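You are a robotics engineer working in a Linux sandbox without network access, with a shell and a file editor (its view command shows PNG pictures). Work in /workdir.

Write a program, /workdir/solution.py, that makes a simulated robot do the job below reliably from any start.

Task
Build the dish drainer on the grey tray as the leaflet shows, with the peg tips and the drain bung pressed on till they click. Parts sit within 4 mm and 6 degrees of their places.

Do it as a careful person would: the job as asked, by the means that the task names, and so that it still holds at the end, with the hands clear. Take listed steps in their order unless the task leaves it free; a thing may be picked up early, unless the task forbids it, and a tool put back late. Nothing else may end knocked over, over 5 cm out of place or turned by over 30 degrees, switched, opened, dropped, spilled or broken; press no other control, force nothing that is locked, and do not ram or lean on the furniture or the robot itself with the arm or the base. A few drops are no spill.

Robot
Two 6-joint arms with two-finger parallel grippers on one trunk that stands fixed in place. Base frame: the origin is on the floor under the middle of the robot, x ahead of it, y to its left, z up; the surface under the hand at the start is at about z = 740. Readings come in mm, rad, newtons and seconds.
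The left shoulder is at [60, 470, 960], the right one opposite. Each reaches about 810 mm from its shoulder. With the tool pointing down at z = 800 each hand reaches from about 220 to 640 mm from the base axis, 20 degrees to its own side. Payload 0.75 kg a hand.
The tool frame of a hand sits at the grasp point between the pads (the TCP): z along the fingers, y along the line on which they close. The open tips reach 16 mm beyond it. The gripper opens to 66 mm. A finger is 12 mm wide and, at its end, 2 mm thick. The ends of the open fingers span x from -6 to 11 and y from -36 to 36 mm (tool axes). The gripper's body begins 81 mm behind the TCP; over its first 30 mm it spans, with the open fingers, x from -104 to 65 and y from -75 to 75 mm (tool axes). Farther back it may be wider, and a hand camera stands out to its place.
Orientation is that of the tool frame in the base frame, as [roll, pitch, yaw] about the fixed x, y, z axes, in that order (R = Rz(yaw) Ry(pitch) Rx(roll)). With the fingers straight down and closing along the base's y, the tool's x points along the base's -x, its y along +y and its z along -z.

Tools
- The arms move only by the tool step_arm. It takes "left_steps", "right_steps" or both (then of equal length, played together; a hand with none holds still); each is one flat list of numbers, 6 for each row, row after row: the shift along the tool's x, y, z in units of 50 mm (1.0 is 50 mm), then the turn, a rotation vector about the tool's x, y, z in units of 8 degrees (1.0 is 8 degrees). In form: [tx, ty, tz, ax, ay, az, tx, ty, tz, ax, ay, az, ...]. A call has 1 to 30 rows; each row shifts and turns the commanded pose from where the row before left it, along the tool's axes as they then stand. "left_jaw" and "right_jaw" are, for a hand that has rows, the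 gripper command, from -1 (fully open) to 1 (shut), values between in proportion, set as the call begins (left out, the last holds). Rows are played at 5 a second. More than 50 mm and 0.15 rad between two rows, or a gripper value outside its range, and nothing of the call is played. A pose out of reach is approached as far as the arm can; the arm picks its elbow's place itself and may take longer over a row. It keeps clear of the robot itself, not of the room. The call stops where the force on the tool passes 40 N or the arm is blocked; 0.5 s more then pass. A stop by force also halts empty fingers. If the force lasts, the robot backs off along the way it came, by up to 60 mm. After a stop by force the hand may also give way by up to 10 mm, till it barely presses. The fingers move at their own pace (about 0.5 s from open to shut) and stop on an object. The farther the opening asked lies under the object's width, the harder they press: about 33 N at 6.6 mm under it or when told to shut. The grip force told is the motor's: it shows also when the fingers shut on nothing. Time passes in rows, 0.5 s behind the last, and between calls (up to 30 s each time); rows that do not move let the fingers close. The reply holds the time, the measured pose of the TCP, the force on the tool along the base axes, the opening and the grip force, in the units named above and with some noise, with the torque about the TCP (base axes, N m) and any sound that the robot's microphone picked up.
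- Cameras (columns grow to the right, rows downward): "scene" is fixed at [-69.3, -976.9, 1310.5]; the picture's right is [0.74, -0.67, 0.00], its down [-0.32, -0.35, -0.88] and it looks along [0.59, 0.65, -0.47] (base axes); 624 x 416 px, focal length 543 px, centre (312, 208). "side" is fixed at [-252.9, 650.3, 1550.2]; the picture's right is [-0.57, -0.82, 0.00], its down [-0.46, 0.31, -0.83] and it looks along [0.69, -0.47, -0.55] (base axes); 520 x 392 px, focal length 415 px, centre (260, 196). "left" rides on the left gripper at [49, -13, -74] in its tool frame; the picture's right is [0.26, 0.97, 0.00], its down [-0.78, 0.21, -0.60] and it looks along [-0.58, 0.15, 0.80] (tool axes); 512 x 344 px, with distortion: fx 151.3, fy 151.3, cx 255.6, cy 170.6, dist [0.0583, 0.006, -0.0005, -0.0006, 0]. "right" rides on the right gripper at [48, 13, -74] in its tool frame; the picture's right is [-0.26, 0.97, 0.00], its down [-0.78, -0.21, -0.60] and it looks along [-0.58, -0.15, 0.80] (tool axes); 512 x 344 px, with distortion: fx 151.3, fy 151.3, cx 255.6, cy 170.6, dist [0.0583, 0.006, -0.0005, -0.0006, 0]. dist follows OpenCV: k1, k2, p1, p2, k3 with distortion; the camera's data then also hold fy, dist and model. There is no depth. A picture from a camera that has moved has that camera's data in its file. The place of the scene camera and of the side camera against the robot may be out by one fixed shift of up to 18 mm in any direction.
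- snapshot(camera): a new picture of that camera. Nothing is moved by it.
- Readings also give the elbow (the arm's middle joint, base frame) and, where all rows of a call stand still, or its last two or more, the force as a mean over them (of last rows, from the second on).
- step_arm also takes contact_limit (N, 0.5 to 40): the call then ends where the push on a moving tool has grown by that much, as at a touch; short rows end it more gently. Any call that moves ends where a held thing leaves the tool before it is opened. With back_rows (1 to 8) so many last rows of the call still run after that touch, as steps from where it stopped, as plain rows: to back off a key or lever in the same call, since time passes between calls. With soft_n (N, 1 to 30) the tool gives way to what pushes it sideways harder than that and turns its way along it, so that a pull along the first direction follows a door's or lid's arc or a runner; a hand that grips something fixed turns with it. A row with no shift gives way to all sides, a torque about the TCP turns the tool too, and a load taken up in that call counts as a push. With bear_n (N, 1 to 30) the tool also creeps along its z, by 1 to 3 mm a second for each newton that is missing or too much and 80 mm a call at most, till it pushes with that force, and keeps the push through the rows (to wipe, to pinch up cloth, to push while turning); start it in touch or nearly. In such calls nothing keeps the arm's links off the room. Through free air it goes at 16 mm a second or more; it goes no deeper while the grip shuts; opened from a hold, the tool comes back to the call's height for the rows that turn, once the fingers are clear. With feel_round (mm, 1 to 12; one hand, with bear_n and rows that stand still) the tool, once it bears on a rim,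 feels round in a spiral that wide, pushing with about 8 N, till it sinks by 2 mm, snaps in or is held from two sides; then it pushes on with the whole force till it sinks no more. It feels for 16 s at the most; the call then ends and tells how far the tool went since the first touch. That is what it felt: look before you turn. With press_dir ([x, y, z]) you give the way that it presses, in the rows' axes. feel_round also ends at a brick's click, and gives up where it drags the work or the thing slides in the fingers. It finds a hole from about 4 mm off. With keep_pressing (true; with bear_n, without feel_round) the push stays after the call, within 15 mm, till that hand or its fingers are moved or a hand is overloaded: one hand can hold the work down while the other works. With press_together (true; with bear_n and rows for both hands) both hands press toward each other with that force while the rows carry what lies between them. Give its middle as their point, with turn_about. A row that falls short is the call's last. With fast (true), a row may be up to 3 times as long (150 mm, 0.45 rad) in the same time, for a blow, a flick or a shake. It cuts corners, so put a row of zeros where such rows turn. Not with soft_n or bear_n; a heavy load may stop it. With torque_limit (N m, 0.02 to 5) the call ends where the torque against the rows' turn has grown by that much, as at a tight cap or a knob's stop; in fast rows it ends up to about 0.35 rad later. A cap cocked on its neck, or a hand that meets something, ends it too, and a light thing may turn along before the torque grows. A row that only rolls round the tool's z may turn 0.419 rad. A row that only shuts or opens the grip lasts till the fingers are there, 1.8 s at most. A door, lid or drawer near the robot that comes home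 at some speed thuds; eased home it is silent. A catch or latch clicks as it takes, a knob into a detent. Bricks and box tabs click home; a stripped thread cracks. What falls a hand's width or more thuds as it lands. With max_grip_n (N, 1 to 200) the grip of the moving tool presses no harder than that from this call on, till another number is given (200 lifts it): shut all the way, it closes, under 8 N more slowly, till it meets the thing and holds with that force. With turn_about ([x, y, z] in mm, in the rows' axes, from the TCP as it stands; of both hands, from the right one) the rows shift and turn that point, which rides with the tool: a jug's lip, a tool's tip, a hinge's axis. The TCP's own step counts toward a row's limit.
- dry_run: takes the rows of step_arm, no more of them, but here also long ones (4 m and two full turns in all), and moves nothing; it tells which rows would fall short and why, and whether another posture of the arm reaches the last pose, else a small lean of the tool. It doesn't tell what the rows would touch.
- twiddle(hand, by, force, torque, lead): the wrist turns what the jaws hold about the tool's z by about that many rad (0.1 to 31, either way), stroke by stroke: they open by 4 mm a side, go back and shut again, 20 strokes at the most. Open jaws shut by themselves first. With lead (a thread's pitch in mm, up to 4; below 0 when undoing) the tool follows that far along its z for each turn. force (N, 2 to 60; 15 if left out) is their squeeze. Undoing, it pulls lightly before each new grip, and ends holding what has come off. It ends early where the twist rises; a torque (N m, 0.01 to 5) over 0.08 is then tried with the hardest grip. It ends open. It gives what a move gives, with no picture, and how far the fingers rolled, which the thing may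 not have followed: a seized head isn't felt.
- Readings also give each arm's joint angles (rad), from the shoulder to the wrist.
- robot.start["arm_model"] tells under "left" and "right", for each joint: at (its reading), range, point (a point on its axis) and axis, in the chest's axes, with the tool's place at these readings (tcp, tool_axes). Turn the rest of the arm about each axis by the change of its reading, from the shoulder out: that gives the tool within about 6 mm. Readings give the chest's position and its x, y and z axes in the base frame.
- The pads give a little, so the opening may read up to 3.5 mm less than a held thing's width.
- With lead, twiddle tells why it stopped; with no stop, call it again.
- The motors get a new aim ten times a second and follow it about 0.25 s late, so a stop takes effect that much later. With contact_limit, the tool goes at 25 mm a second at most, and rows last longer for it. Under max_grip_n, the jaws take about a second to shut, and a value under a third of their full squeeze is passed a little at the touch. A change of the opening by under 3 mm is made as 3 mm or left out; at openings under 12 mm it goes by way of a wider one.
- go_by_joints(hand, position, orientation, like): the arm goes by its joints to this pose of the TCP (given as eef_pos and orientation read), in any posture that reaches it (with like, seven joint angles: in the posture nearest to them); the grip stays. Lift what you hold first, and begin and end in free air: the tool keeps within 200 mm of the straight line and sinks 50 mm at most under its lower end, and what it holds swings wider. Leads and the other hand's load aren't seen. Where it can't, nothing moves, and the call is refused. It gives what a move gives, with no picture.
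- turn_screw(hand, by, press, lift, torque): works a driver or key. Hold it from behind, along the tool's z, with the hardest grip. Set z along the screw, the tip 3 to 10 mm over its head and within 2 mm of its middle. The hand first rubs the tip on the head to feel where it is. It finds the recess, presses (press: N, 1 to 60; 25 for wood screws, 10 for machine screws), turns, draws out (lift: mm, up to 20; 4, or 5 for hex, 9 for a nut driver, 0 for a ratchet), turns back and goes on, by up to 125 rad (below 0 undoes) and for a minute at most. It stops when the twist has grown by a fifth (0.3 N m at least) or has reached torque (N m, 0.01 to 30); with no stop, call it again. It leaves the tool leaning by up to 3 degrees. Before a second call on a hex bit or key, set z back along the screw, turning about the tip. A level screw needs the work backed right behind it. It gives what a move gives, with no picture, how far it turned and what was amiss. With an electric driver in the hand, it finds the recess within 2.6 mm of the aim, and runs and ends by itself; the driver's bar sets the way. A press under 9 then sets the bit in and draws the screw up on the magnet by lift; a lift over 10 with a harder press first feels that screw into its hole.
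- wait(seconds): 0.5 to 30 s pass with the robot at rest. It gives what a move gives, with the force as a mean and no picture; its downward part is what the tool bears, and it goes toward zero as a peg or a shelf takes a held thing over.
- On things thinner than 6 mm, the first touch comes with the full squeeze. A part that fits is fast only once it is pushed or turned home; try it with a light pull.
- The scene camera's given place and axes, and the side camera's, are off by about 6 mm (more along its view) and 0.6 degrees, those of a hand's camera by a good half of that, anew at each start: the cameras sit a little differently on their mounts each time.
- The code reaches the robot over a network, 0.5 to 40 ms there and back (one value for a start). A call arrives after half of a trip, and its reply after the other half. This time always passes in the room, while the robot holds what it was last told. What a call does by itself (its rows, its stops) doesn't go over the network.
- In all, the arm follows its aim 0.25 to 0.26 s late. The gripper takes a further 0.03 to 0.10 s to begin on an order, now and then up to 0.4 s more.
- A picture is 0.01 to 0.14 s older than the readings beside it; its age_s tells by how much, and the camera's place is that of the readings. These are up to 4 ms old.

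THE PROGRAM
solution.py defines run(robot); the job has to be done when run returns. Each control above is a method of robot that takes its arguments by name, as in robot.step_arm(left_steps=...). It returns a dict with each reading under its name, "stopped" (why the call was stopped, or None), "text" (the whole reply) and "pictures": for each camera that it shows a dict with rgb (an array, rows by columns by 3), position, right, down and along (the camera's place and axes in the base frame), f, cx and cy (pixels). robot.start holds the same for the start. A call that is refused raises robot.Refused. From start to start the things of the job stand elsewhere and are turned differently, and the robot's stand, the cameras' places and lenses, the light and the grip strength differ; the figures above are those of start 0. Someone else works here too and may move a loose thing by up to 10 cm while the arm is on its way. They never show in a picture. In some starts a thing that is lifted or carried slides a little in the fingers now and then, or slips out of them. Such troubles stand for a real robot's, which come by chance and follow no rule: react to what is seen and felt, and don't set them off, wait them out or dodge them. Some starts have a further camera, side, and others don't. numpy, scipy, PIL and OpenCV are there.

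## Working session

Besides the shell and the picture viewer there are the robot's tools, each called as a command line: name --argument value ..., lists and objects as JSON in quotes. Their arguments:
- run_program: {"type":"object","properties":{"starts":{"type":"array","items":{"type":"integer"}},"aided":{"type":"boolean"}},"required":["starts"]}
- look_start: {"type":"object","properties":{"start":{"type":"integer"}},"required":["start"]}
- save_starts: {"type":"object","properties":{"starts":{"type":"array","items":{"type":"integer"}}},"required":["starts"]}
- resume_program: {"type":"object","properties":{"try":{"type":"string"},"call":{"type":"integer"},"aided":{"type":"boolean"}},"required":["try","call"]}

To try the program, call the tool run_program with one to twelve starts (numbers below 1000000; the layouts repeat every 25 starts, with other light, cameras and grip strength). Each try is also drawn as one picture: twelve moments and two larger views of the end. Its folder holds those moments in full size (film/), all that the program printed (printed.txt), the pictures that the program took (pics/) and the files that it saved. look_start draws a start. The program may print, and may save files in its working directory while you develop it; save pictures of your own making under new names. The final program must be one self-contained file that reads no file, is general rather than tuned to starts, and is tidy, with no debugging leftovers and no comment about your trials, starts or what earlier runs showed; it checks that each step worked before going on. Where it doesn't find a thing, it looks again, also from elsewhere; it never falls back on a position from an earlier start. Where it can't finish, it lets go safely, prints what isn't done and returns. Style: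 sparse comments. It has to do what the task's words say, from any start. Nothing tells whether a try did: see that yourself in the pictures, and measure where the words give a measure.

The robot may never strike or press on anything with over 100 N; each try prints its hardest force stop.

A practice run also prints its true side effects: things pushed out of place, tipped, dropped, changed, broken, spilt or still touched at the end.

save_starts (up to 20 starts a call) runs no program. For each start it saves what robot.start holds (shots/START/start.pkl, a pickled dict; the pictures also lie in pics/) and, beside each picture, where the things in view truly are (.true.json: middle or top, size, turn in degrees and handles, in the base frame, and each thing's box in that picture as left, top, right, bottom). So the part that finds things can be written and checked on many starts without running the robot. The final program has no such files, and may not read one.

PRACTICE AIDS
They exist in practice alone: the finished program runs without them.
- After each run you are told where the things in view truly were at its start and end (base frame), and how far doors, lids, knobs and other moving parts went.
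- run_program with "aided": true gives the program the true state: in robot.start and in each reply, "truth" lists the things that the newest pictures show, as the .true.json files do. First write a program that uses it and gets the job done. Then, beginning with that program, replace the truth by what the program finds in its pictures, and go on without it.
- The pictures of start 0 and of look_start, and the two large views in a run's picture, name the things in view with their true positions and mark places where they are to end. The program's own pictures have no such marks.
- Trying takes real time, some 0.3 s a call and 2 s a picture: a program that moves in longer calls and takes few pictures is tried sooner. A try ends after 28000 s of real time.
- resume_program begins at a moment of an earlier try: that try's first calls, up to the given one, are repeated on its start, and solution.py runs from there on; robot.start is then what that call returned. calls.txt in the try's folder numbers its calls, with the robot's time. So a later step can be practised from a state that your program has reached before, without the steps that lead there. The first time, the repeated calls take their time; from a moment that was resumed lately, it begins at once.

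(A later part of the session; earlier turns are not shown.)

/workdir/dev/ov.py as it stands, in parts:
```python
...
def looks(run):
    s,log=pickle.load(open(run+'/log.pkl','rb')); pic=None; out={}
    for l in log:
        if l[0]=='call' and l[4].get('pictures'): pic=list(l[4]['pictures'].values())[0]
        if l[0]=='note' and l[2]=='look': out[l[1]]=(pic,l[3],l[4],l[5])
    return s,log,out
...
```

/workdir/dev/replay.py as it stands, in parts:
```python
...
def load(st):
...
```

```bash
cd /workdir; cat dev/src/i_plan.py dev/exp/log.py dev/exp/e3.py dev/notes.py dev/ov.py dev/lib.py
```

```text
PLAY = 13.0
BACK = pose(-EZ * 45)
NEVER = 1e3
CRUISE_Z = 850


def placed(kind, T):
    return SimpleNamespace(T=T, shape=SHAPES[kind])


def hand_parts(opening, T=np.eye(4)):
    return [placed('palm', T), placed('finger+', T @ pose(EY * opening / 2)), placed('finger-', T @ pose(-EY * opening / 2))]


@functools.lru_cache(None)
def hand_solid(opening):
    return Solid(hand_parts(opening))


def blindness(kind, T, width):
    """The share of a held thing's foot that the hand camera cannot see."""
    marks, eye = SHAPES[kind].marks, np.array([48.0, 0, -74])
    foot = carry(inv(T), marks[marks[:, 2] < 12, :3])
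    fingers = [SimpleNamespace(margin=2, **vars(part)) for part in hand_parts(width)[1:]]
    return np.mean(hidden(eye, foot, fingers) | ((foot - eye) @ (1, 0, -0.14) > 0))


def make_grips(kind, depth, spots, rolls, leans):
    """Ways to pinch a thing. A spot is a point, the axis round which the hand may roll, the width there and a cost."""
    grips, body = [], Solid([placed(kind, pose())])
    for (point, axis, width, cost), roll, lean in itertools.product(spots, rolls, leans):
        T = pose(point, np.multiply(axis, roll * DEG)) @ pose(turn=EY * lean * DEG) @ DOWN @ pose(-EZ * depth)
        opening = min(width + PLAY, OPEN)
        if min(body.gap(hand_solid(opening), T @ pose(-EZ * back)) for back in (0, 15)) > 1.5:
            slant = min(abs(lean), 180 - abs(lean))
            cost += (slant / 60) ** 2 + max(lean, 0) / 60 * (lean < 90) + (kind == 'hoop') * (roll / 35) ** 2
            blind = 0 if 'rail' in kind else 8 * blindness(kind, T, width)
            grips.append(SimpleNamespace(T=T, width=width, opening=opening, cost=cost, depth=depth, blind=blind))
    return grips


def round_grips(kind, depth, *spots):
    return make_grips(kind, depth, [(EZ * z, EX, width, cost) for z, width, cost in spots], [0], range(-165, 181, 15))


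def rail_grips(kind, width, height):
    return [grip for depth, cost in ((9, 0), (13, 1)) for grip in make_grips(
        kind, depth, [((x, 0, height / 2), EX, width, cost + (x / 45) ** 2) for x in (0, -30, 30, -60, 60)],
        (0, 90, 180, 270), range(-45, 46, 15))]


HOOP_SPOTS = [((0, 0, 88), EX, 6, 0)] + [spot for side in (1, -1) for spot in (
    ((18 * side, 0, 88), EX, 6, 0.3), ((41.2 * side, 0, 81.2), unit(EX - EZ * side), 6, 1.0), ((48 * side, 0, 52), EZ, 6, 1.5))]
GRIPS = {'hoop rail': rail_grips('hoop rail', 22, 22), 'peg rail': rail_grips('peg rail', 26, 24),
         'hoop': make_grips('hoop', 7, HOOP_SPOTS, (0, -20, 20, -40, 40, -60, 60), range(-75, 76, 15)),
         'peg': round_grips('peg', 9, (102, 12, 0.8), (72, 12, 0.4), (44, 12, 0)),
         'tip': round_grips('tip', 11, (8, 20, 0), (11, 20, 0.6)), 'bung': round_grips('bung', 11.5, (17.5, 12, 0), (7, 24, 3)),
         'cup': round_grips('cup', 8, (56, 56, 0), (40, 56, 0.3)), 'strainer': round_grips('strainer', 11, (84, 16, 0))}
TURNS = {kind: pose(turn=EZ * np.linspace(0, FULL, 2 if kind in ('hoop', 'hoop rail', 'peg rail') else 24, endpoint=False)[:, None])
         for kind in GRIPS}
MEETINGS = pose(np.array(list(itertools.product((340, 420), (-50, 0, 50), (950, 1010))))[np.arange(900) % 12],
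                Rotation.random(900, random_state=1).as_rotvec())
SPOTS = np.array([(x, y, 0) for x in range(-215, 40, 35) for y in range(-700, -130, 35)] + [(-87, y, 22) for y in (-70, 0, 70)], float)
STOPS = {kind: [(ways[0][0], yaw) for yaw in ((0, np.pi / 2) if 'rail' in kind else (0,))]
         + [(ways[-1][0], yaw) for yaw in ((-np.pi / 2, np.pi / 2) if kind in ('tip', 'bung') else ())] for kind, ways in RESTS.items()}


def strain(arm, tools):
    """How awkward tool poses are for an arm; NEVER if it cannot take them."""
    links = arm.links
    q = links.solve(tools)
    reach = norm(tools[..., :3, 3] - tools[..., :3, 2] * links.palm - links.shoulder, axis=-1)
    spare = np.minimum(q - np.maximum(links.low, [-9, -9, -9, -1.9, 0.2, -9]), np.minimum(links.high, [9, 9, 2.7, 1.9, 9, 9]) - q).min(-1)
    cost = (np.maximum(reach - 520, 0) / 60) ** 2 + (np.maximum(0.5 - spare, 0) / 0.35) ** 2 + 0.1 * q[..., 3] ** 2 + 0.04 * q[..., 5] ** 2
    return np.where((reach < 592) & (spare > 0.1), cost, NEVER)


def loaded(arm, opening):
    return Solid(hand_parts(opening) + ([placed(arm.held.kind, arm.held.local)] if arm.held else []))


def crowding(gap):
    return NEVER if gap < 1.2 else max(5 - gap, 0) ** 2 / 20


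def raised(T, height):
    return pose(EZ * height) @ T


class Planner(World):
    """Finds grips, hand-overs and routes that keep clear of everything."""

    def other(self, arm):
        return self.left if arm is self.right else self.right

    def scene(self, arm=None, without=()):
        """All that the arm could touch; with no arm, all but the hands and their loads."""
        loads = [a.held for a in self.arms if arm in (a, None)]
        things = [t for t in self.things if t.margin < 0 and t not in loads and t not in without and not t.lost]
        hands = [part for other in self.arms if arm not in (other, None) for part in hand_parts(other.width, other.T)]
        return Solid(things + hands + [placed('room', self.bench.T), placed('stand', pose())])

    def offers(self, arm, thing, T, rise, grips=None):
        """For each grip on the thing at pose T: what it costs the arm, and the tool's best pose."""
        grips, scene = grips or GRIPS[thing.kind], self.scene(without=[thing])
        tools = T @ TURNS[thing.kind] @ np.array([grip.T for grip in grips])[:, None]
        awkward = np.max([strain(arm, t) for t in (tools, tools @ BACK, raised(tools, rise))], 0) + NEVER * (tools[..., 2, 2] > -0.2)
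        costs, best = np.full(len(grips), NEVER), tools[:, 0].copy()
        for i, grip in enumerate(grips):
            for j in np.argsort(awkward[i]):
                tool, cost = tools[i, j], awkward[i, j]
                if cost >= costs[i]:
                    break
                for way in (tool, tool @ pose(-EZ * 20), raised(tool, 20), tool @ BACK):
                    if cost < costs[i]:
                        cost += crowding(scene.gap(hand_solid(grip.opening), way))
                if cost < costs[i]:
                    costs[i], best[i] = cost, tool
        return costs + [grip.cost for grip in grips], best

    def passes(self, kind, giver, holds, giving, taking):
        """Yields hand-overs, cheapest pairs of grips first: cost, the giver's grip's number, and how the thing is passed."""
        grips, turns, scene = GRIPS[kind], TURNS[kind][::1 + (len(TURNS[kind]) > 2)], self.scene()
        taker = self.other(giver)
        mine, theirs = np.argsort(giving)[:min((giving < NEVER).sum(), 60)], np.argsort(taking)[:min((taking < NEVER).sum(), 60)]
        if not len(mine) or not len(theirs):
            return
        between = inv(np.array([holds[i].T for i in mine]))[:, None, None] @ turns @ np.array([grips[k].T for k in theirs])[:, None]
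        costs = giving[mine, None, None] + taking[theirs, None] + 2 * np.maximum(between[..., 2, 2] + 0.3, 0) ** 2
        costs += NEVER * (between[..., 2, 2] > 0.5)
        for flat in np.argsort(costs, axis=None)[:min((costs < NEVER).sum(), 1500)]:
            at = np.unravel_index(flat, costs.shape)
            i, k = mine[at[0]], theirs[at[1]]
            gap = hand_solid(holds[i].opening).gap(hand_solid(grips[k].opening), between[at])
            if gap < 3:
                continue
            first = MEETINGS @ pose(-between[at][:3, 3] / 2)
            second = first @ between[at]
            awkward = sum(np.maximum(strain(arm, t), strain(arm, t @ BACK)) for arm, t in ((giver, first), (taker, second)))
            awkward += 0.5 * (1 - (first @ inv(holds[i].T))[:, 2, 2])
            for j in np.argsort(awkward)[:min((awkward < NEVER).sum(), 4)]:
                load = Solid(hand_parts(OPEN) + [placed(kind, inv(holds[i].T))])
                if min(scene.gap(load, first[j]), scene.gap(hand_solid(OPEN), second[j])) > 25:
                    passing = SimpleNamespace(taker=taker, grip=grips[k], giving=first[j], taking=second[j])
                    yield costs[at] + awkward[j] + max(14 - gap, 0) ** 2 / 60, i, passing
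                    break

    def setting(self, arm, thing, goal, rise, grips=None):
        """As offers, for a goal at which the thing's foot has to be seen."""
        costs, tools = self.offers(arm, thing, goal, rise, grips)
        return costs + [grip.blind for grip in grips or GRIPS[thing.kind]], tools

    def plan(self, thing, goal, rise):
        """The cheapest way to get the thing to the goal: who takes it how, and a first hand-over or stop if needed."""
        setting = {arm: self.setting(arm, thing, goal, rise)[0] for arm in self.arms}
        holder = next((arm for arm in self.arms if arm.held is thing), None)
        starts = [SimpleNamespace(arm=holder, grips=[holder.grip], costs=np.zeros(1), tools=[holder.T])] if holder else [
            SimpleNamespace(arm=arm, grips=GRIPS[thing.kind], costs=costs, tools=tools)
            for arm in self.arms for costs, tools in [self.offers(arm, thing, thing.T, 30)] if costs.min() < NEVER]
        best = SimpleNamespace(cost=NEVER)
        for enough, ways in ((0, self.straight), (5, self.passed), (9, self.relayed), (20, self.passed_twice)):
            for start in starts if best.cost > enough else ():
                for cost, i, more in ways(thing, start, goal, rise, setting):
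                    if cost < best.cost:
                        best = SimpleNamespace(cost=cost, arm=start.arm, grip=start.grips[i], tool=start.tools[i], **more)
        return best if best.cost < NEVER else None

    def straight(self, thing, start, goal, rise, setting):
        onward = self.setting(start.arm, thing, goal, rise, start.grips)[0] if start.arm.held else setting[start.arm]
        yield (start.costs + onward).min(), np.argmin(start.costs + onward), {}

    def passed(self, thing, start, goal, rise, setting):
        other = self.other(start.arm)
        if thing.kind not in ('tip', 'bung'):
            for cost, i, passing in itertools.islice(self.passes(thing.kind, start.arm, start.grips, start.costs, setting[other]), 20):
                yield cost + 3, i, dict(passing=passing)

    def passed_twice(self, thing, start, goal, rise, setting):
        own = np.array([grip.cost for grip in GRIPS[thing.kind]])
        if thing.kind not in ('tip', 'bung'):
            for cost, i, passing in itertools.islice(self.passes(thing.kind, start.arm, start.grips, start.costs, own), 12):
                for back in itertools.islice(self.passes(thing.kind, passing.taker, [passing.grip], np.zeros(1), setting[start.arm]), 1):
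                    yield cost + back[0] + 6, i, dict(passing=passing)

    def relayed(self, thing, start, goal, rise, setting):
        """Ways that lay the thing down at a free spot, from where either arm goes on."""
        spots = carry(self.bench.T, SPOTS)
        others = Solid([t for t in self.things if t.margin < 0 and t not in (thing, self.bench)])
        room = others.distance(spots + EZ * 3) - norm(np.ptp(thing.shape.probes[:, :2], axis=0)) / 2
        for taker in self.arms if thing.kind not in ('hoop', 'peg') else ():
            far = np.max([norm(spots - arm.links.shoulder, axis=1) for arm in (start.arm, taker)], 0).clip(480) - room.clip(0, 60)
            for j in np.argsort(np.where(room > 25, far, np.inf))[:3] if setting[taker].min() < NEVER else ():
                bearing = np.arctan2(*(spots[j] - taker.links.shoulder)[1::-1])
                for T in [pose(spots[j], EZ * (bearing + yaw)) @ rest for rest, yaw in STOPS[thing.kind]]:
                    onward = (self.offers(taker, thing, T, 30)[0] + setting[taker]).min()
                    costs = start.costs + self.offers(start.arm, thing, T, 30, start.grips)[0]
                    yield costs.min() + onward + 4, np.argmin(costs), dict(stop=T)

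    def route(self, arm, goal, opening):
        """Joint angles that lead the hand and its load to the goal's, clear of the scene, or None."""
        body, scene, links = loaded(arm, opening), self.scene(arm), arm.links
        ends = links.tool(np.array([arm.q, goal]))
        room = [min(scene.gap(body, T), 25) for T in ends]

        def lowest(tools):
            return (carry(tools, body.probes[:, :3])[..., 2] - body.probes[:, 3]).min(-1)

        def clear(path):
            tools = links.tool(np.array(path))
            away = norm(tools[:, :3, 3] - ends[:, None, :3, 3], axis=-1)
            aside = norm(tools[:, :2, 3] - ends[:, None, :2, 3], axis=-1)
            high = lowest(tools) > np.minimum((lowest(ends)[:, None] + 0.7 * aside - 25).min(0), CRUISE_Z)
            needed = np.minimum((np.array(room)[:, None] + 0.2 * away - 3).min(0), 22)
            return high.all() and all(scene.gap(body, T) > least for T, least in zip(tools, needed))

        def stops(T, q):
            found = [(0, q)]
            for up, back in ((50, 0), (40, 50), (100, 0), (90, 70), (160, 30), (140, 120), (230, 100)):
                via = arm.nearest(raised(T, up) @ pose(-EZ * back))
                if strain(arm, links.tool(via)) < NEVER and clear(arm.swing(q, via, 15)):
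                    found.append((up + back, via))
            return found

        if clear(arm.swing(arm.q, goal, 15)):
            return arm.swing(arm.q, goal)
        pairs = itertools.product(stops(ends[0], arm.q), stops(ends[1], goal))
        for (_, a), (_, b) in sorted(pairs, key=lambda pair: pair[0][0] + pair[1][0])[1:]:
            if clear(arm.swing(a, b, 15)):
                return [q for start, end in ((arm.q, a), (a, b), (b, goal)) if start is not end for q in arm.swing(start, end)]
import pickle, time
class Tap:
    """Wraps the robot and records all."""
    def __init__(s,robot): s.r=robot; s.start=robot.start; s.log=[]; s.n=0; s.Refused=robot.Refused
    def __getattr__(s,name):
        def f(**k):
            s.n+=1
            try: r=getattr(s.r,name)(**k)
            except s.Refused as e: s.log.append(('refused',s.n,name,k,str(e))); raise
            c=dict(r); c.pop('truth',None)
            if c.get('pictures'):
                c['pictures']={n:{**p,'rgb':cv2.imencode('.png',p['rgb'])[1]} for n,p in c['pictures'].items()}
            s.log.append(('call',s.n,name,k,c)); return r
        return f
    def note(s,*a): s.log.append(('note',s.n)+a)
    def dump(s): pickle.dump((s.start,s.log),open('log.pkl','wb'))
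def state(w):
    return dict(things=[(t.kind,t.T,t.match,t.shown) for t in w.things],lost=[t.lost for t in w.things],cpu=time.process_time(),arms={a.hand:dict(T=a.T,q=a.q,bias=a.bias,camera=a.camera.T,aim=a.aim,width=a.width,held=None if a.held is None else w.things.index(a.held)) for a in w.arms})
def plain(x):
    if isinstance(x,Arm): return x.hand
    if isinstance(x,SimpleNamespace): return {k:plain(v) for k,v in vars(x).items()}
    return x
_look=Mover.look
def look(s,arm,*u):
    v=_look(s,arm,*u); s.robot.note('look',arm.hand,state(s),[s.things.index(t) for t in u]); return v
Mover.look=look
_find=World.find
def find(s,t,m):
    q=_find(s,t,m); s.robot.note('find',t.kind,s.things.index(t),q,t.T,len(m.views)); return q
World.find=find
Builder.trace=lambda s,*a: s.robot.note(*map(plain,a))
def run(robot):
    tap=Tap(robot); w=Builder(tap); t0=time.time(); global print; say=print; print=lambda *a:None
    try: w.build()
    except Exception as e:
        import traceback; tap.note('error',traceback.format_exc()); say('ERR',repr(e))
    tap.note('end',state(w)); tap.dump(); say('done',sum(s.part is not None for s in getattr(w,'steps',[])),'calls',tap.n,'cpu',round(time.process_time()),'wall',round(time.time()-t0))
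import sys,pickle,numpy as np,re
np.set_printoptions(precision=2,suppress=True,linewidth=200)
def short(x):
    if isinstance(x,np.ndarray) and x.shape==(4,4):
        return f'T{x[:3,3].round(1).tolist()}z{x[:3,2].round(2).tolist()}'.replace(', ',',')
    if isinstance(x,(float,np.floating)): return f'{x:.2f}'
    if isinstance(x,dict): return '{..}'
    if isinstance(x,str) and 'left_eef_pos' in x:
        return ' | '.join(l for l in x.split('\n') if not re.match(r'(left_|right_|chest|time|right joints|left joints|stopped)',l))
    return str(x).replace(', ',',')
if __name__=='__main__':
    s,log=pickle.load(open(sys.argv[1]+'/log.pkl','rb')); a=int(sys.argv[2]) if len(sys.argv)>2 else 0; b=int(sys.argv[3]) if len(sys.argv)>3 else 9999; keep=sys.argv[4:]
    for l in log:
        if l[0]=='note' and l[2]!='look' and a<=l[1]<=b and (not keep or l[2] in keep): print(l[1],*[short(x) for x in (l[2:-1] if l[2]=='down' else l[2:])])
import sys; sys.path.insert(0,'/workdir/dev')
from lib import *
def looks(run):
    s,log=pickle.load(open(run+'/log.pkl','rb')); pic=None; out={}
    for l in log:
        if l[0]=='call' and l[4].get('pictures'): pic=list(l[4]['pictures'].values())[0]
        if l[0]=='note' and l[2]=='look': out[l[1]]=(pic,l[3],l[4],l[5])
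    return s,log,out
def decode(pic): return {**pic,'rgb':cv2.imdecode(pic['rgb'],1)}
def draw(pic,hand,st,z=2,crop=(80,0,440,220),dots=True):
    c=Chart(); v=View(decode(pic),SimpleNamespace(T=st['arms'][hand]['camera']))
    for k,T,m,sh in st['things']:
        t=Thing(c,k,None,T,[1]*6); t.margin=1.5 if 'finger' in k else -.3
    im=cv2.resize(v.rgb,None,fx=z,fy=z,interpolation=cv2.INTER_CUBIC)
    if dots:
      for t,m in c.visible(v,c.things).items():
        _,u,n,w,_=v.trace(m,inv(v.camera.T)@t.T)
        for p in u[w>0]: cv2.circle(im,tuple(int(k) for k in np.rint(((p+.5)*z-.5)*8)),4+z,(255,0,255),-1,cv2.LINE_AA,3)
    return im[crop[1]*z:crop[3]*z,crop[0]*z:crop[2]*z]
if __name__=='__main__':
    s,log,L=looks(sys.argv[1]); ns=[max(k for k in L if k<=int(a.rstrip('r'))) for a in sys.argv[2:]]
    sheet([draw(*L[n][:3],dots=not a.endswith('r')) for n,a in zip(ns,sys.argv[2:])],2 if len(ns)<7 else 3,'dev/v/a.png',labels=ns)
import glob,os,sys,pickle,time
os.environ.setdefault('OMP_NUM_THREADS','1'); os.environ.setdefault('OPENBLAS_NUM_THREADS','1')
sys.path.insert(0,'/workdir/dev')
for _f in sorted(glob.glob('/workdir/dev/src/*.py')): exec(compile(open(_f).read(),_f,'exec'))
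from show import sheet
np.set_printoptions(precision=2,suppress=True,linewidth=170)
def overlay(chart,view,z=2,things=None,crop=None):
    im=cv2.resize(view.rgb,None,fx=z,fy=z,interpolation=cv2.INTER_CUBIC)
    for t,m in chart.visible(view,things or chart.things).items():
        _,u,n,w,_=view.trace(m,inv(view.camera.T)@t.T)
        for p in u[w>0]: cv2.circle(im,tuple(int(k) for k in np.rint(((p+.5)*z-.5)*8)),5+z,(255,0,255),-1,cv2.LINE_AA,3)
    return im if crop is None else im[crop[1]*z:crop[3]*z,crop[0]*z:crop[2]*z]
```

```bash
cd /workdir; python dev/notes.py runs/009_start0 0 9999; python - <<'E'
import pickle
for k in (0,12,18):
    s,log=pickle.load(open(f'runs/009_start{k}/log.pkl','rb'))
    r=[l for l in log if l[0]=='refused']
    print(k,len(r),set(l[4][:150] for l in r))
E
ls runs/009_start0 runs/009_start0/film
```

```text
39 find tray 14 1.01 T[477.4,-259.6,747.8]z[0.0,0.01,1.0] 16
39 find cup 15 0.98 T[633.8,-660.3,749.0]z[-0.0,0.0,1.0] 16
39 find strainer 16 0.94 T[491.5,-668.1,749.9]z[0.0,0.0,1.0] 16
39 find peg rail 17 1.00 T[478.7,-577.4,748.9]z[-0.0,0.0,1.0] 16
39 find hoop rail 18 1.14 T[477.9,-462.8,749.9]z[-0.0,0.01,1.0] 16
39 find hoop rail 19 1.09 T[478.3,-518.4,750.3]z[0.0,0.0,1.0] 16
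39 find tip 20 1.19 T[388.2,-53.9,750.7]z[-0.0,-0.0,1.0] 16
39 find tip 21 1.16 T[329.5,-43.7,750.2]z[-0.0,0.0,1.0] 16
39 find tip 22 1.04 T[295.7,-131.4,741.0]z[-0.0,-0.0,1.0] 16
39 find bung 23 1.13 T[316.9,-575.1,749.8]z[0.0,0.0,1.0] 16
41 surveyed
41 plan hoop rail {..}
53 setback the hoop rail slipped out
61 find hoop rail 19 0.95 T[506.3,-218.9,766.8]z[1.0,-0.02,0.0] 3
61 plan hoop rail {..}
78 setback the strainer is not where it was
87 find peg rail 17 0.67 T[478.3,-576.8,750.1]z[-0.0,-0.0,1.0] 3
91 find peg rail 17 0.95 T[477.8,-576.9,749.4]z[0.0,-0.0,1.0] 2
97 find hoop rail 18 0.53 T[477.1,-462.8,750.5]z[0.0,-0.0,1.0] 3
101 find hoop rail 18 0.73 T[477.0,-463.0,750.3]z[-0.0,0.0,1.0] 2
107 find strainer 16 0.86 T[403.7,-822.1,783.3]z[0.07,0.77,-0.63] 3
107 plan hoop rail {..}
114 setback the hoop rail is not where it was
125 find hoop rail 18 0.65 T[477.1,-462.6,750.3]z[0.0,0.0,1.0] 3
129 find hoop rail 18 0.86 T[476.8,-462.7,750.4]z[-0.0,0.0,1.0] 2
135 find strainer 16 0.96 T[489.0,-669.7,751.1]z[-0.0,-0.0,1.0] 3
135 plan hoop rail {..}
142 setback the hoop rail is not where it was
153 find hoop rail 18 0.49 T[476.9,-462.6,750.7]z[0.0,-0.0,1.0] 3
157 find hoop rail 18 0.80 T[476.7,-462.7,750.9]z[0.0,-0.0,1.0] 2
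157 plan hoop rail {..}
163 setback the peg rail is not where it was
174 find peg rail 17 0.78 T[461.4,-470.2,751.1]z[0.02,1.0,0.07] 3
178 find peg rail 17 1.18 T[478.0,-576.8,749.9]z[-0.0,0.0,1.0] 2
184 find hoop rail 18 0.52 T[476.9,-462.8,750.7]z[0.0,-0.0,1.0] 3
188 find hoop rail 18 0.83 T[476.9,-462.7,750.6]z[-0.0,-0.0,1.0] 2
190 end {..}
0 0 set()
12 0 set()
18 0 set()
runs/009_start0:
calls.txt
film
film.png
log.pkl
pics
printed.txt
solution.py

runs/009_start0/film:
00_0s.png
01_13s.png
02_38s.png
03_59s.png
04_108s.png
05_144s.png
06_178s.png
07_225s.png
08_272s.png
09_328s.png
10_413s.png
11_467s.png
```

```bash
cd /workdir; python dev/notes.py runs/009_start12 0 9999 plan near released rechecked setback find surveyed error
```

```text
39 find tray 14 0.95 T[417.1,-266.7,750.1]z[-0.01,0.01,1.0] 16
39 find cup 15 1.12 T[515.5,-658.7,751.8]z[-0.0,0.0,1.0] 16
39 find strainer 16 1.14 T[267.1,-354.4,750.8]z[0.0,0.0,1.0] 16
39 find peg rail 17 1.09 T[415.9,-583.6,750.6]z[0.0,0.0,1.0] 16
39 find hoop rail 18 1.19 T[415.3,-525.0,751.9]z[0.0,0.0,1.0] 16
39 find hoop rail 19 1.18 T[415.2,-469.5,751.3]z[0.0,0.01,1.0] 16
39 find tip 20 1.13 T[320.4,58.5,751.2]z[-0.0,-0.0,1.0] 16
39 find tip 21 1.01 T[287.2,133.5,751.0]z[-0.0,-0.0,1.0] 16
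39 find tip 22 1.00 T[262.3,-66.8,751.0]z[-0.0,-0.0,1.0] 16
39 find bung 23 0.72 T[346.1,-651.9,753.1]z[-0.1,-0.02,0.99] 16
43 find bung 23 0.86 T[345.9,-654.8,750.9]z[-0.0,-0.0,1.0] 2
45 surveyed
45 plan hoop rail {..}
71 near (0,0) [-0.26  0.32 19.04] 0.78
79 released hoop rail [-0.63  0.18  0.56] 0.92 True
79 plan hoop rail {..}
101 near (0,0) [-0.32 -0.04 19.67] 0.79
110 near (0,0) [-0.19 -0.01 19.24] 0.77
118 released hoop rail [-1.02  0.34  0.72] 0.84 True
118 plan peg rail {..}
142 near (0,0) [ 0.14 -0.37 19.3 ] 0.67
151 near (0,0) [ 0.06  0.21 19.57] 0.71
159 released peg rail [-1.14 -0.58 -0.88] 0.91 True
159 plan hoop {..}
181 near (0,0) [-0.32  0.05 24.16] 0.48
189 released hoop [-1.02  0.51 -0.23] 0.54 True
189 plan hoop {..}
213 near (0,0) [-0.06  0.19 24.28] 0.54
221 released hoop [-0.12  1.77 -1.54] 0.58 True
221 plan hoop {..}
251 near (0,0) [ 0.31  0.13 24.37] 0.59
259 released hoop [-1.1  -0.26 -2.11] 0.59 True
259 plan hoop {..}
286 near (0,0) [ 0.31 -0.31 24.4 ] 0.61
294 released hoop [-0.34  0.71 -1.23] 0.58 True
294 plan hoop {..}
316 near (0,0) [-0.07 -0.08 23.92] 0.64
324 released hoop [ 0.97  2.91 -0.42] 0.53 True
328 rechecked hoop [ 0.28  0.87 -0.22] 0.49 2
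328 plan hoop {..}
353 plan hoop {..}
362 near (0,0) [ 0.36  0.24 24.5 ] 0.57
370 released hoop [-0.39 -2.63 -1.49] 0.54 True
370 plan peg {..}
372 setback no clear way
374 plan peg {..}
394 near (0,0) [ 0.2   0.08 26.69] 0.65
401 near (0,0) [-0.13  0.25 27.13] 0.63
414 near (np.float64(0.5403023058681398),np.float64(0.8414709848078965)) [ 1.36  1.27 26.13] 0.62
427 near (np.float64(-0.8414709848078965),np.float64(0.5403023058681398)) [-0.51  0.91 26.77] 0.63
440 near (np.float64(-0.5403023058681398),np.float64(-0.8414709848078964)) [-0.34 -1.09 26.76] 0.64
451 near (np.float64(0.8414709848078964),np.float64(-0.5403023058681399)) [ 0.96 -0.16 25.87] 0.65
460 released peg [-0.22 -0.61 -1.04] 0.65 True
460 plan peg {..}
477 setback the tip is not where it was
487 find tip 21 1.01 T[286.9,132.6,751.0]z[-0.0,0.0,1.0] 3
487 plan peg {..}
500 near (0,0) [-0.53  0.46 26.21] 0.61
507 near (0,0) [ 0.29 -0.01 26.66] 0.57
513 near (np.float64(0.5403023058681398),np.float64(0.8414709848078965)) [ 0.33  0.83 26.2 ] 0.62
523 near (np.float64(-0.8414709848078965),np.float64(0.5403023058681398)) [-0.74  0.19 26.47] 0.58
529 near (np.float64(-0.5403023058681398),np.float64(-0.8414709848078964)) [-0.69 -1.   26.95] 0.61
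535 near (np.float64(0.8414709848078964),np.float64(-0.5403023058681399)) [ 0.75 -0.27 26.55] 0.62
544 released peg [-0.69 -1.15 -0.88] 0.62 True
544 plan peg {..}
547 setback no clear way
549 plan peg {..}
549 setback no clear way
551 plan peg {..}
551 setback no clear way
553 plan peg {..}
553 setback no clear way
555 plan peg {..}
555 setback no clear way
```

```bash
cd /workdir; python dev/notes.py runs/009_start18 0 9999 plan near released rechecked setback find surveyed error | sed 's/np.float64//g; s/\([0-9]\.[0-9][0-9]\)[0-9]*/\1/g' | cut -c1-110
```

```text
39 find tray 14 0.90 T[443.1,-250.7,753.7]z[-0.0,0.0,1.0] 16
39 find cup 15 0.86 T[607.5,-658.8,752.8]z[-0.0,0.0,1.0] 16
39 find strainer 16 1.04 T[387.6,-640.4,753.6]z[-0.0,0.0,1.0] 16
39 find peg rail 17 0.97 T[476.7,-579.3,752.8]z[-0.0,0.0,1.0] 16
39 find hoop rail 18 1.11 T[475.9,-465.6,753.8]z[-0.0,0.01,1.0] 16
39 find hoop rail 19 0.94 T[476.2,-521.2,753.6]z[0.0,0.0,1.0] 16
39 find tip 20 1.06 T[363.4,119.4,753.7]z[0.0,0.0,1.0] 16
39 find tip 21 1.01 T[298.2,87.5,743.7]z[0.0,0.0,1.0] 16
39 find tip 22 0.68 T[298.5,85.5,747.0]z[0.06,-0.02,1.0] 16
43 find tip 22 0.94 T[297.6,87.9,745.9]z[-0.01,0.02,1.0] 2
43 find bung 23 1.01 T[538.4,-667.4,753.5]z[-0.03,0.11,0.99] 16
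51 find hoop rail 18 1.06 T[476.4,-521.2,753.7]z[-0.0,0.0,1.0] 3
57 find hoop rail 19 1.00 T[475.9,-465.5,754.2]z[0.0,-0.0,1.0] 3
57 surveyed
57 plan hoop rail {..}
81 near (0,0) [ 0.1  -0.16 20.08] 0.77
89 released hoop rail [0.52 0.75 0.14] 0.81 True
89 plan hoop rail {..}
109 near (0,0) [ 0.24 -0.12 20.09] 0.77
120 near (0,0) [ 0.08  0.31 19.2 ] 0.76
128 released hoop rail [0.03 0.27 0.58] 0.80 True
128 plan peg rail {..}
151 near (0,0) [-0.12  0.27 19.52] 0.71
158 near (0,0) [-0.05 -0.28 19.24] 0.69
166 released peg rail [ 0.22 -0.07 -1.12] 0.74 True
166 plan hoop {..}
186 near (0,0) [-0.08 -0.21 24.33] 0.55
193 near (0,0) [-0.37 -0.07 24.57] 0.56
201 released hoop [-0.35  0.47 -0.59] 0.42 True
201 plan hoop {..}
227 near (0,0) [-0.21  0.47 24.81] 0.57
235 released hoop [-0.5   0.73 -1.8 ] 0.52 True
235 plan hoop {..}
259 near (0,0) [ 0.34 -0.02 24.66] 0.56
267 released hoop [-0.98  0.15 -0.88] 0.47 True
267 plan hoop {..}
295 plan hoop {..}
305 near (0,0) [-0.11  0.25 24.73] 0.57
313 released hoop [ 0.19 -0.05  0.  ] 0.56 True
313 plan hoop {..}
339 plan hoop {..}
353 near (0,0) [-0.02 -0.37 24.47] 0.62
360 near (0,0) [ 0.36  0.19 24.58] 0.55
368 released hoop [-1.72  0.84 -1.97] 0.57 True
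368 plan hoop {..}
394 plan hoop {..}
402 setback the tray is not where it was
412 find tray 14 0.94 T[443.7,-252.2,753.7]z[-0.01,-0.0,1.0] 3
412 plan hoop {..}
428 near (0,0) [-0.12  0.17 24.5 ] 0.59
439 near (0,0) [-0.03 -0.02 24.66] 0.59
452 near ((0.54),(0.84)) [ 0.24  1.93 24.66] 0.60
459 near ((-0.84),(0.54)) [-0.43  0.48 25.05] 0.63
470 near ((-0.54),(-0.84)) [-0.31 -0.55 24.14] 0.58
479 near ((0.84),(-0.54)) [ 0.85 -0.94 24.48] 0.60
487 released hoop [ 1.01 -0.51 -1.09] 0.63 True
487 plan peg {..}
489 setback no clear way
491 plan peg {..}
513 near (0,0) [ 0.33 -0.06 26.55] 0.62
519 near (0,0) [-0.33 -0.08 25.78] 0.64
525 near ((0.54),(0.84)) [ 0.41  0.7  26.94] 0.60
531 near ((-0.84),(0.54)) [-1.18  0.55 26.23] 0.62
540 released peg [1.05 0.98 1.11] 0.57 True
540 plan peg {..}
562 near (0,0) [-0.38  0.03 26.86] 0.49
571 near (0,0) [-0.31  0.15 26.11] 0.47
578 near ((0.54),(0.84)) [ 0.72  0.62 26.54] 0.49
589 near ((-0.84),(0.54)) [-0.91  0.41 25.74] 0.56
596 near ((-0.54),(-0.84)) [-0.63 -1.13 26.2 ] 0.55
603 near ((0.84),(-0.54)) [ 0.79 -0.97 26.68] 0.59
616 near ((-0.61),(1.79)) [-0.34  1.29 26.56] 0.58
623 near ((-1.86),(0.36)) [-1.6   0.09 26.17] 0.60
632 near ((-1.24),(-1.43)) [-1.1  -1.17 27.09] 0.58
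641 near ((0.61),(-1.79)) [ 0.38 -1.97 26.64] 0.58
650 near ((1.86),(-0.36)) [ 1.86 -0.58 25.64] 0.60
659 near ((1.24),(1.43)) [ 1.31  1.15 26.25] 0.58
661 setback the peg did not go in
665 plan peg {..}
672 near (0,0) [-0.3  -0.19 26.79] 0.55
681 near (0,0) [-0.13 -0.06 26.77] 0.59
688 near ((0.54),(0.84)) [ 0.25  0.53 26.29] 0.57
695 near ((-0.84),(0.54)) [-0.66  0.63 26.14] 0.60
702 near ((-0.54),(-0.84)) [-0.45 -0.91 26.46] 0.59
711 near ((0.84),(-0.54)) [ 0.62 -0.24 26.15] 0.59
718 near ((-0.61),(1.79)) [-0.7   1.89 26.44] 0.59
725 near ((-1.86),(0.36)) [-2.12  0.6  26.65] 0.59
732 near ((-1.24),(-1.43)) [-1.27 -1.71 26.51] 0.59
739 near ((0.61),(-1.79)) [ 0.68 -1.51 26.55] 0.56
748 near ((1.86),(-0.36)) [ 1.81 -0.16 26.58] 0.60
757 near ((1.24),(1.43)) [ 1.07  1.41 26.61] 0.58
759 setback the peg did not go in
763 plan peg {..}
770 near (0,0) [-0.31 -0.08 26.75] 0.57
777 near (0,0) [-0.01  0.39 26.47] 0.57
786 near ((0.54),(0.84)) [ 0.59  0.68 26.8 ] 0.61
799 near ((-0.84),(0.54)) [-0.71  0.99 26.02] 0.61
806 near ((-0.54),(-0.84)) [-0.41 -0.78 27.24] 0.57
819 near ((0.84),(-0.54)) [ 1.22 -0.74 26.51] 0.59
826 near ((-0.61),(1.79)) [-0.54  1.87 26.09] 0.59
835 near ((-1.86),(0.36)) [-1.76  0.5  26.63] 0.60
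844 near ((-1.24),(-1.43)) [-1.43 -1.13 26.36] 0.59
851 near ((0.61),(-1.79)) [ 0.6  -1.36 26.5 ] 0.59
858 near ((1.86),(-0.36)) [ 1.77 -0.68 26.59] 0.59
867 near ((1.24),(1.43)) [ 1.48  1.38 26.51] 0.59
869 setback the peg did not go in
873 plan peg {..}
880 near (0,0) [-0.31 -0.1  26.67] 0.57
893 near (0,0) [ 0.07  0.02 26.98] 0.58
902 near ((0.54),(0.84)) [ 0.58  0.54 26.29] 0.60
909 near ((-0.84),(0.54)) [-1.21  0.39 26.89] 0.60
922 near ((-0.54),(-0.84)) [-0.09 -0.71 26.52] 0.61
929 near ((0.84),(-0.54)) [ 0.48 -0.3  26.16] 0.61
936 near ((-0.61),(1.79)) [-0.4   1.84 26.44] 0.57
943 near ((-1.86),(0.36)) [-1.8   0.15 26.57] 0.59
956 near ((-1.24),(-1.43)) [-1.84 -0.98 26.29] 0.61
965 near ((0.61),(-1.79)) [ 0.83 -2.11 26.44] 0.58
974 near ((1.86),(-0.36)) [ 1.94 -0.21 26.65] 0.59
981 near ((1.24),(1.43)) [ 1.47  1.47 25.87] 0.59
983 setback the peg did not go in
987 plan peg {..}
994 near (0,0) [ 0.32  0.14 26.56] 0.57
1001 near (0,0) [-0.19  0.1  26.72] 0.59
1008 near ((0.54),(0.84)) [ 0.29  0.69 26.25] 0.58
1015 near ((-0.84),(0.54)) [-0.8   0.46 26.68] 0.60
1022 near ((-0.54),(-0.84)) [-0.5  -0.96 26.24] 0.59
1029 near ((0.84),(-0.54)) [ 0.7  -0.12 26.31] 0.61
1042 near ((-0.61),(1.79)) [-0.41  1.72 26.47] 0.59
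1049 near ((-1.86),(0.36)) [-2.06  0.05 26.53] 0.59
1058 near ((-1.24),(-1.43)) [-0.89 -1.32 26.46] 0.58
1065 near ((0.61),(-1.79)) [ 0.61 -1.38 26.5 ] 0.59
1072 near ((1.86),(-0.36)) [ 2.15 -0.16 26.1 ] 0.61
1079 near ((1.24),(1.43)) [ 0.93  1.65 27.03] 0.58
1081 setback the peg did not go in
```

View /workdir/runs/009_start0/film.png

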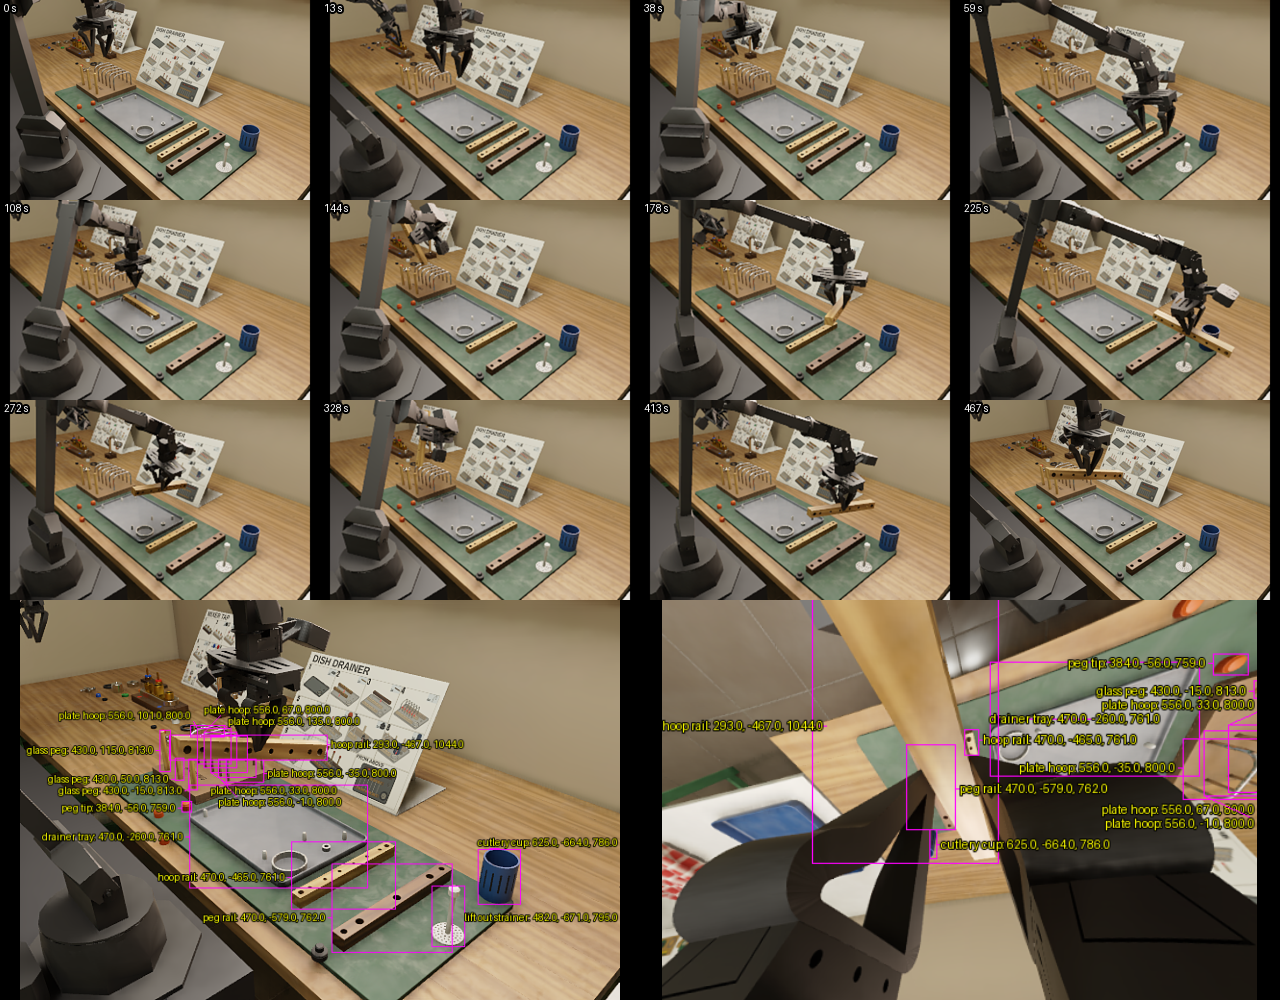

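```bash
cd /workdir; python - <<'E'
import sys; sys.path.insert(0,'dev')
from ov import *
s,log,L=looks('runs/009_start0')
for n,(pic,hand,st,u) in L.items():
    if 45<n<120: print(n,hand,u,st['arms'][hand]['T'][:3,3].round(),(st['arms'][hand]['bias']*1e3).round(),[(i,k[:5],round(m,2),round(sh)) for i,(k,T,m,sh) in enumerate(st['things']) if sh>8 and (i>13 or i==4)])
E
python dev/ov.py runs/009_start0 70 74 78 114
```

```text
47 right [19] [ 478. -519.  783.] [ 29.   7.  -5. -71. -29. -55.] [(4, 'bench', np.float64(0.71), 22), (14, 'tray', np.float64(0.48), 11), (16, 'strai', np.float64(0.46), 44), (17, 'peg r', np.float64(0.84), 101), (18, 'hoop ', np.float64(0.77), 49), (19, 'hoop ', np.float64(0.82), 166)]
52 right [19] [ 477. -519.  800.] [ 29.   7.  -4. -72. -29. -54.] [(4, 'bench', np.float64(0.75), 17), (14, 'tray', np.float64(0.66), 45), (16, 'strai', np.float64(0.61), 60), (17, 'peg r', np.float64(0.85), 92), (18, 'hoop ', np.float64(0.79), 63), (19, 'hoop ', np.float64(0.79), 119)]
57 right [] [ 497. -218.  928.] [ 31.   8.  -3. -70. -29. -54.] [(4, 'bench', np.float64(0.86), 146), (14, 'tray', np.float64(0.58), 145), (18, 'hoop ', np.float64(0.38), 11), (20, 'tip', np.float64(0.78), 66)]
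59 right [] [ 497. -232.  927.] [ 31.   8.  -4. -70. -28. -55.] [(4, 'bench', np.float64(0.79), 111), (14, 'tray', np.float64(0.69), 266), (16, 'strai', np.float64(0.6), 40), (17, 'peg r', np.float64(0.86), 76), (18, 'hoop ', np.float64(0.88), 132)]
61 right [] [ 482. -216.  926.] [ 31.   9.  -4. -69. -29. -55.] [(4, 'bench', np.float64(0.82), 176), (14, 'tray', np.float64(0.53), 93), (22, 'tip', np.float64(0.77), 41)]
63 right [] [ 519. -232.  873.] [ 32.   8.  -4. -69. -28. -55.] [(4, 'bench', np.float64(0.84), 102), (14, 'tray', np.float64(0.53), 61), (19, 'hoop ', np.float64(0.96), 74), (22, 'tip', np.float64(0.7), 61)]
65 right [19] [ 519. -232.  819.] [ 31.   8.  -4. -69. -28. -54.] [(4, 'bench', np.float64(0.7), 99), (14, 'tray', np.float64(0.46), 49), (19, 'hoop ', np.float64(0.9), 75), (22, 'tip', np.float64(0.78), 14)]
67 right [19] [ 517. -225.  786.] [ 30.   8.  -4. -69. -28. -54.] [(4, 'bench', np.float64(0.69), 85), (14, 'tray', np.float64(0.56), 44), (19, 'hoop ', np.float64(0.68), 93)]
72 right [19] [ 520. -221.  805.] [ 31.   8.  -4. -69. -28. -54.] [(4, 'bench', np.float64(0.68), 60), (14, 'tray', np.float64(0.52), 38), (19, 'hoop ', np.float64(0.7), 59)]
75 right [19] [412.  44. 999.] [ 30.   8.  -4. -69. -29. -54.] [(4, 'bench', np.float64(0.02), 35), (19, 'hoop ', np.float64(0.75), 59)]
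78 left [19] [ 442.  109. 1024.] [-2.  3.  2. 19. -4. 33.] [(4, 'bench', np.float64(0.2), 68), (14, 'tray', np.float64(0.53), 167), (16, 'strai', np.float64(0.24), 33), (17, 'peg r', np.float64(0.25), 116), (18, 'hoop ', np.float64(0.62), 118), (19, 'hoop ', np.float64(0.92), 83)]
83 right [] [ 480. -580.  932.] [ 30.   8.  -4. -69. -28. -54.] [(4, 'bench', np.float64(0.84), 77), (18, 'hoop ', np.float64(0.05), 83), (19, 'hoop ', np.float64(0.09), 45)]
85 right [] [ 463. -585.  931.] [ 30.   8.  -5. -69. -29. -54.] [(4, 'bench', np.float64(0.91), 62), (15, 'cup', np.float64(0.89), 62), (19, 'hoop ', np.float64(0.06), 47), (23, 'bung', np.float64(0.67), 55)]
87 right [] [ 478. -568.  932.] [ 30.   8.  -3. -71. -29. -54.] [(4, 'bench', np.float64(0.63), 66), (14, 'tray', np.float64(0.75), 182), (15, 'cup', np.float64(0.7), 36), (19, 'hoop ', np.float64(0.06), 46)]
89 right [] [ 483. -577.  925.] [ 31.   8.  -3. -70. -29. -55.] [(4, 'bench', np.float64(0.86), 58), (14, 'tray', np.float64(0.8), 48), (15, 'cup', np.float64(0.55), 23), (19, 'hoop ', np.float64(0.1), 45)]
91 right [] [ 471. -586.  924.] [ 31.   7.  -4. -69. -29. -54.] [(4, 'bench', np.float64(0.9), 66), (15, 'cup', np.float64(0.7), 11), (19, 'hoop ', np.float64(0.09), 46), (23, 'bung', np.float64(0.63), 74)]
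93 right [] [ 476. -450.  925.] [ 30.   7.  -3. -70. -28. -55.] [(4, 'bench', np.float64(0.84), 58), (14, 'tray', np.float64(0.77), 142), (17, 'peg r', np.float64(0.92), 131), (19, 'hoop ', np.float64(0.08), 46)]
95 right [] [ 467. -460.  925.] [ 31.   8.  -4. -70. -29. -55.] [(4, 'bench', np.float64(0.83), 74), (14, 'tray', np.float64(0.81), 78), (15, 'cup', np.float64(0.01), 8), (17, 'peg r', np.float64(0.9), 86), (19, 'hoop ', np.float64(0.14), 46), (23, 'bung', np.float64(0.65), 50)]
97 right [] [ 469. -439.  925.] [ 29.   8.  -3. -70. -29. -54.] [(4, 'bench', np.float64(0.84), 105), (14, 'tray', np.float64(0.85), 177), (15, 'cup', np.float64(0.85), 26), (17, 'peg r', np.float64(0.84), 87), (19, 'hoop ', np.float64(0.1), 46), (21, 'tip', np.float64(0.66), 13), (22, 'tip', np.float64(0.79), 51)]
99 right [] [ 485. -463.  910.] [ 30.   7.  -3. -70. -29. -55.] [(4, 'bench', np.float64(0.86), 54), (14, 'tray', np.float64(0.83), 124), (17, 'peg r', np.float64(0.92), 118), (19, 'hoop ', np.float64(0.09), 46)]
101 right [] [ 472. -474.  908.] [ 30.   7.  -3. -70. -29. -55.] [(4, 'bench', np.float64(0.79), 66), (14, 'tray', np.float64(0.68), 39), (17, 'peg r', np.float64(0.9), 84), (19, 'hoop ', np.float64(0.1), 46), (23, 'bung', np.float64(0.65), 54)]
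103 right [] [ 496. -669.  898.] [ 30.   6.  -4. -70. -29. -55.] [(4, 'bench', np.float64(0.88), 27), (17, 'peg r', np.float64(0.86), 100), (19, 'hoop ', np.float64(0.13), 46)]
105 right [] [ 482. -676.  897.] [ 31.   5.  -3. -68. -28. -54.] [(4, 'bench', np.float64(0.76), 62), (15, 'cup', np.float64(0.8), 146), (19, 'hoop ', np.float64(0.11), 47)]
107 right [] [ 495. -654.  896.] [ 31.   7.  -3. -71. -30. -55.] [(4, 'bench', np.float64(0.6), 21), (14, 'tray', np.float64(0.76), 70), (15, 'cup', np.float64(0.73), 20), (17, 'peg r', np.float64(0.86), 85), (18, 'hoop ', np.float64(0.93), 76), (19, 'hoop ', np.float64(0.1), 47)]
111 right [19] [408.  43. 999.] [ 30.   7.  -3. -70. -29. -55.] [(4, 'bench', np.float64(0.01), 37), (19, 'hoop ', np.float64(0.79), 46)]
114 left [19] [ 446.  101. 1032.] [-2.  2.  0. 18. -6. 36.] [(4, 'bench', np.float64(0.48), 75), (14, 'tray', np.float64(0.56), 151), (17, 'peg r', np.float64(0.53), 41), (18, 'hoop ', np.float64(0.23), 60), (19, 'hoop ', np.float64(0.76), 82), (20, 'tip', np.float64(0.74), 23), (22, 'tip', np.float64(0.57), 10), (23, 'bung', np.float64(0.24), 10)]
```

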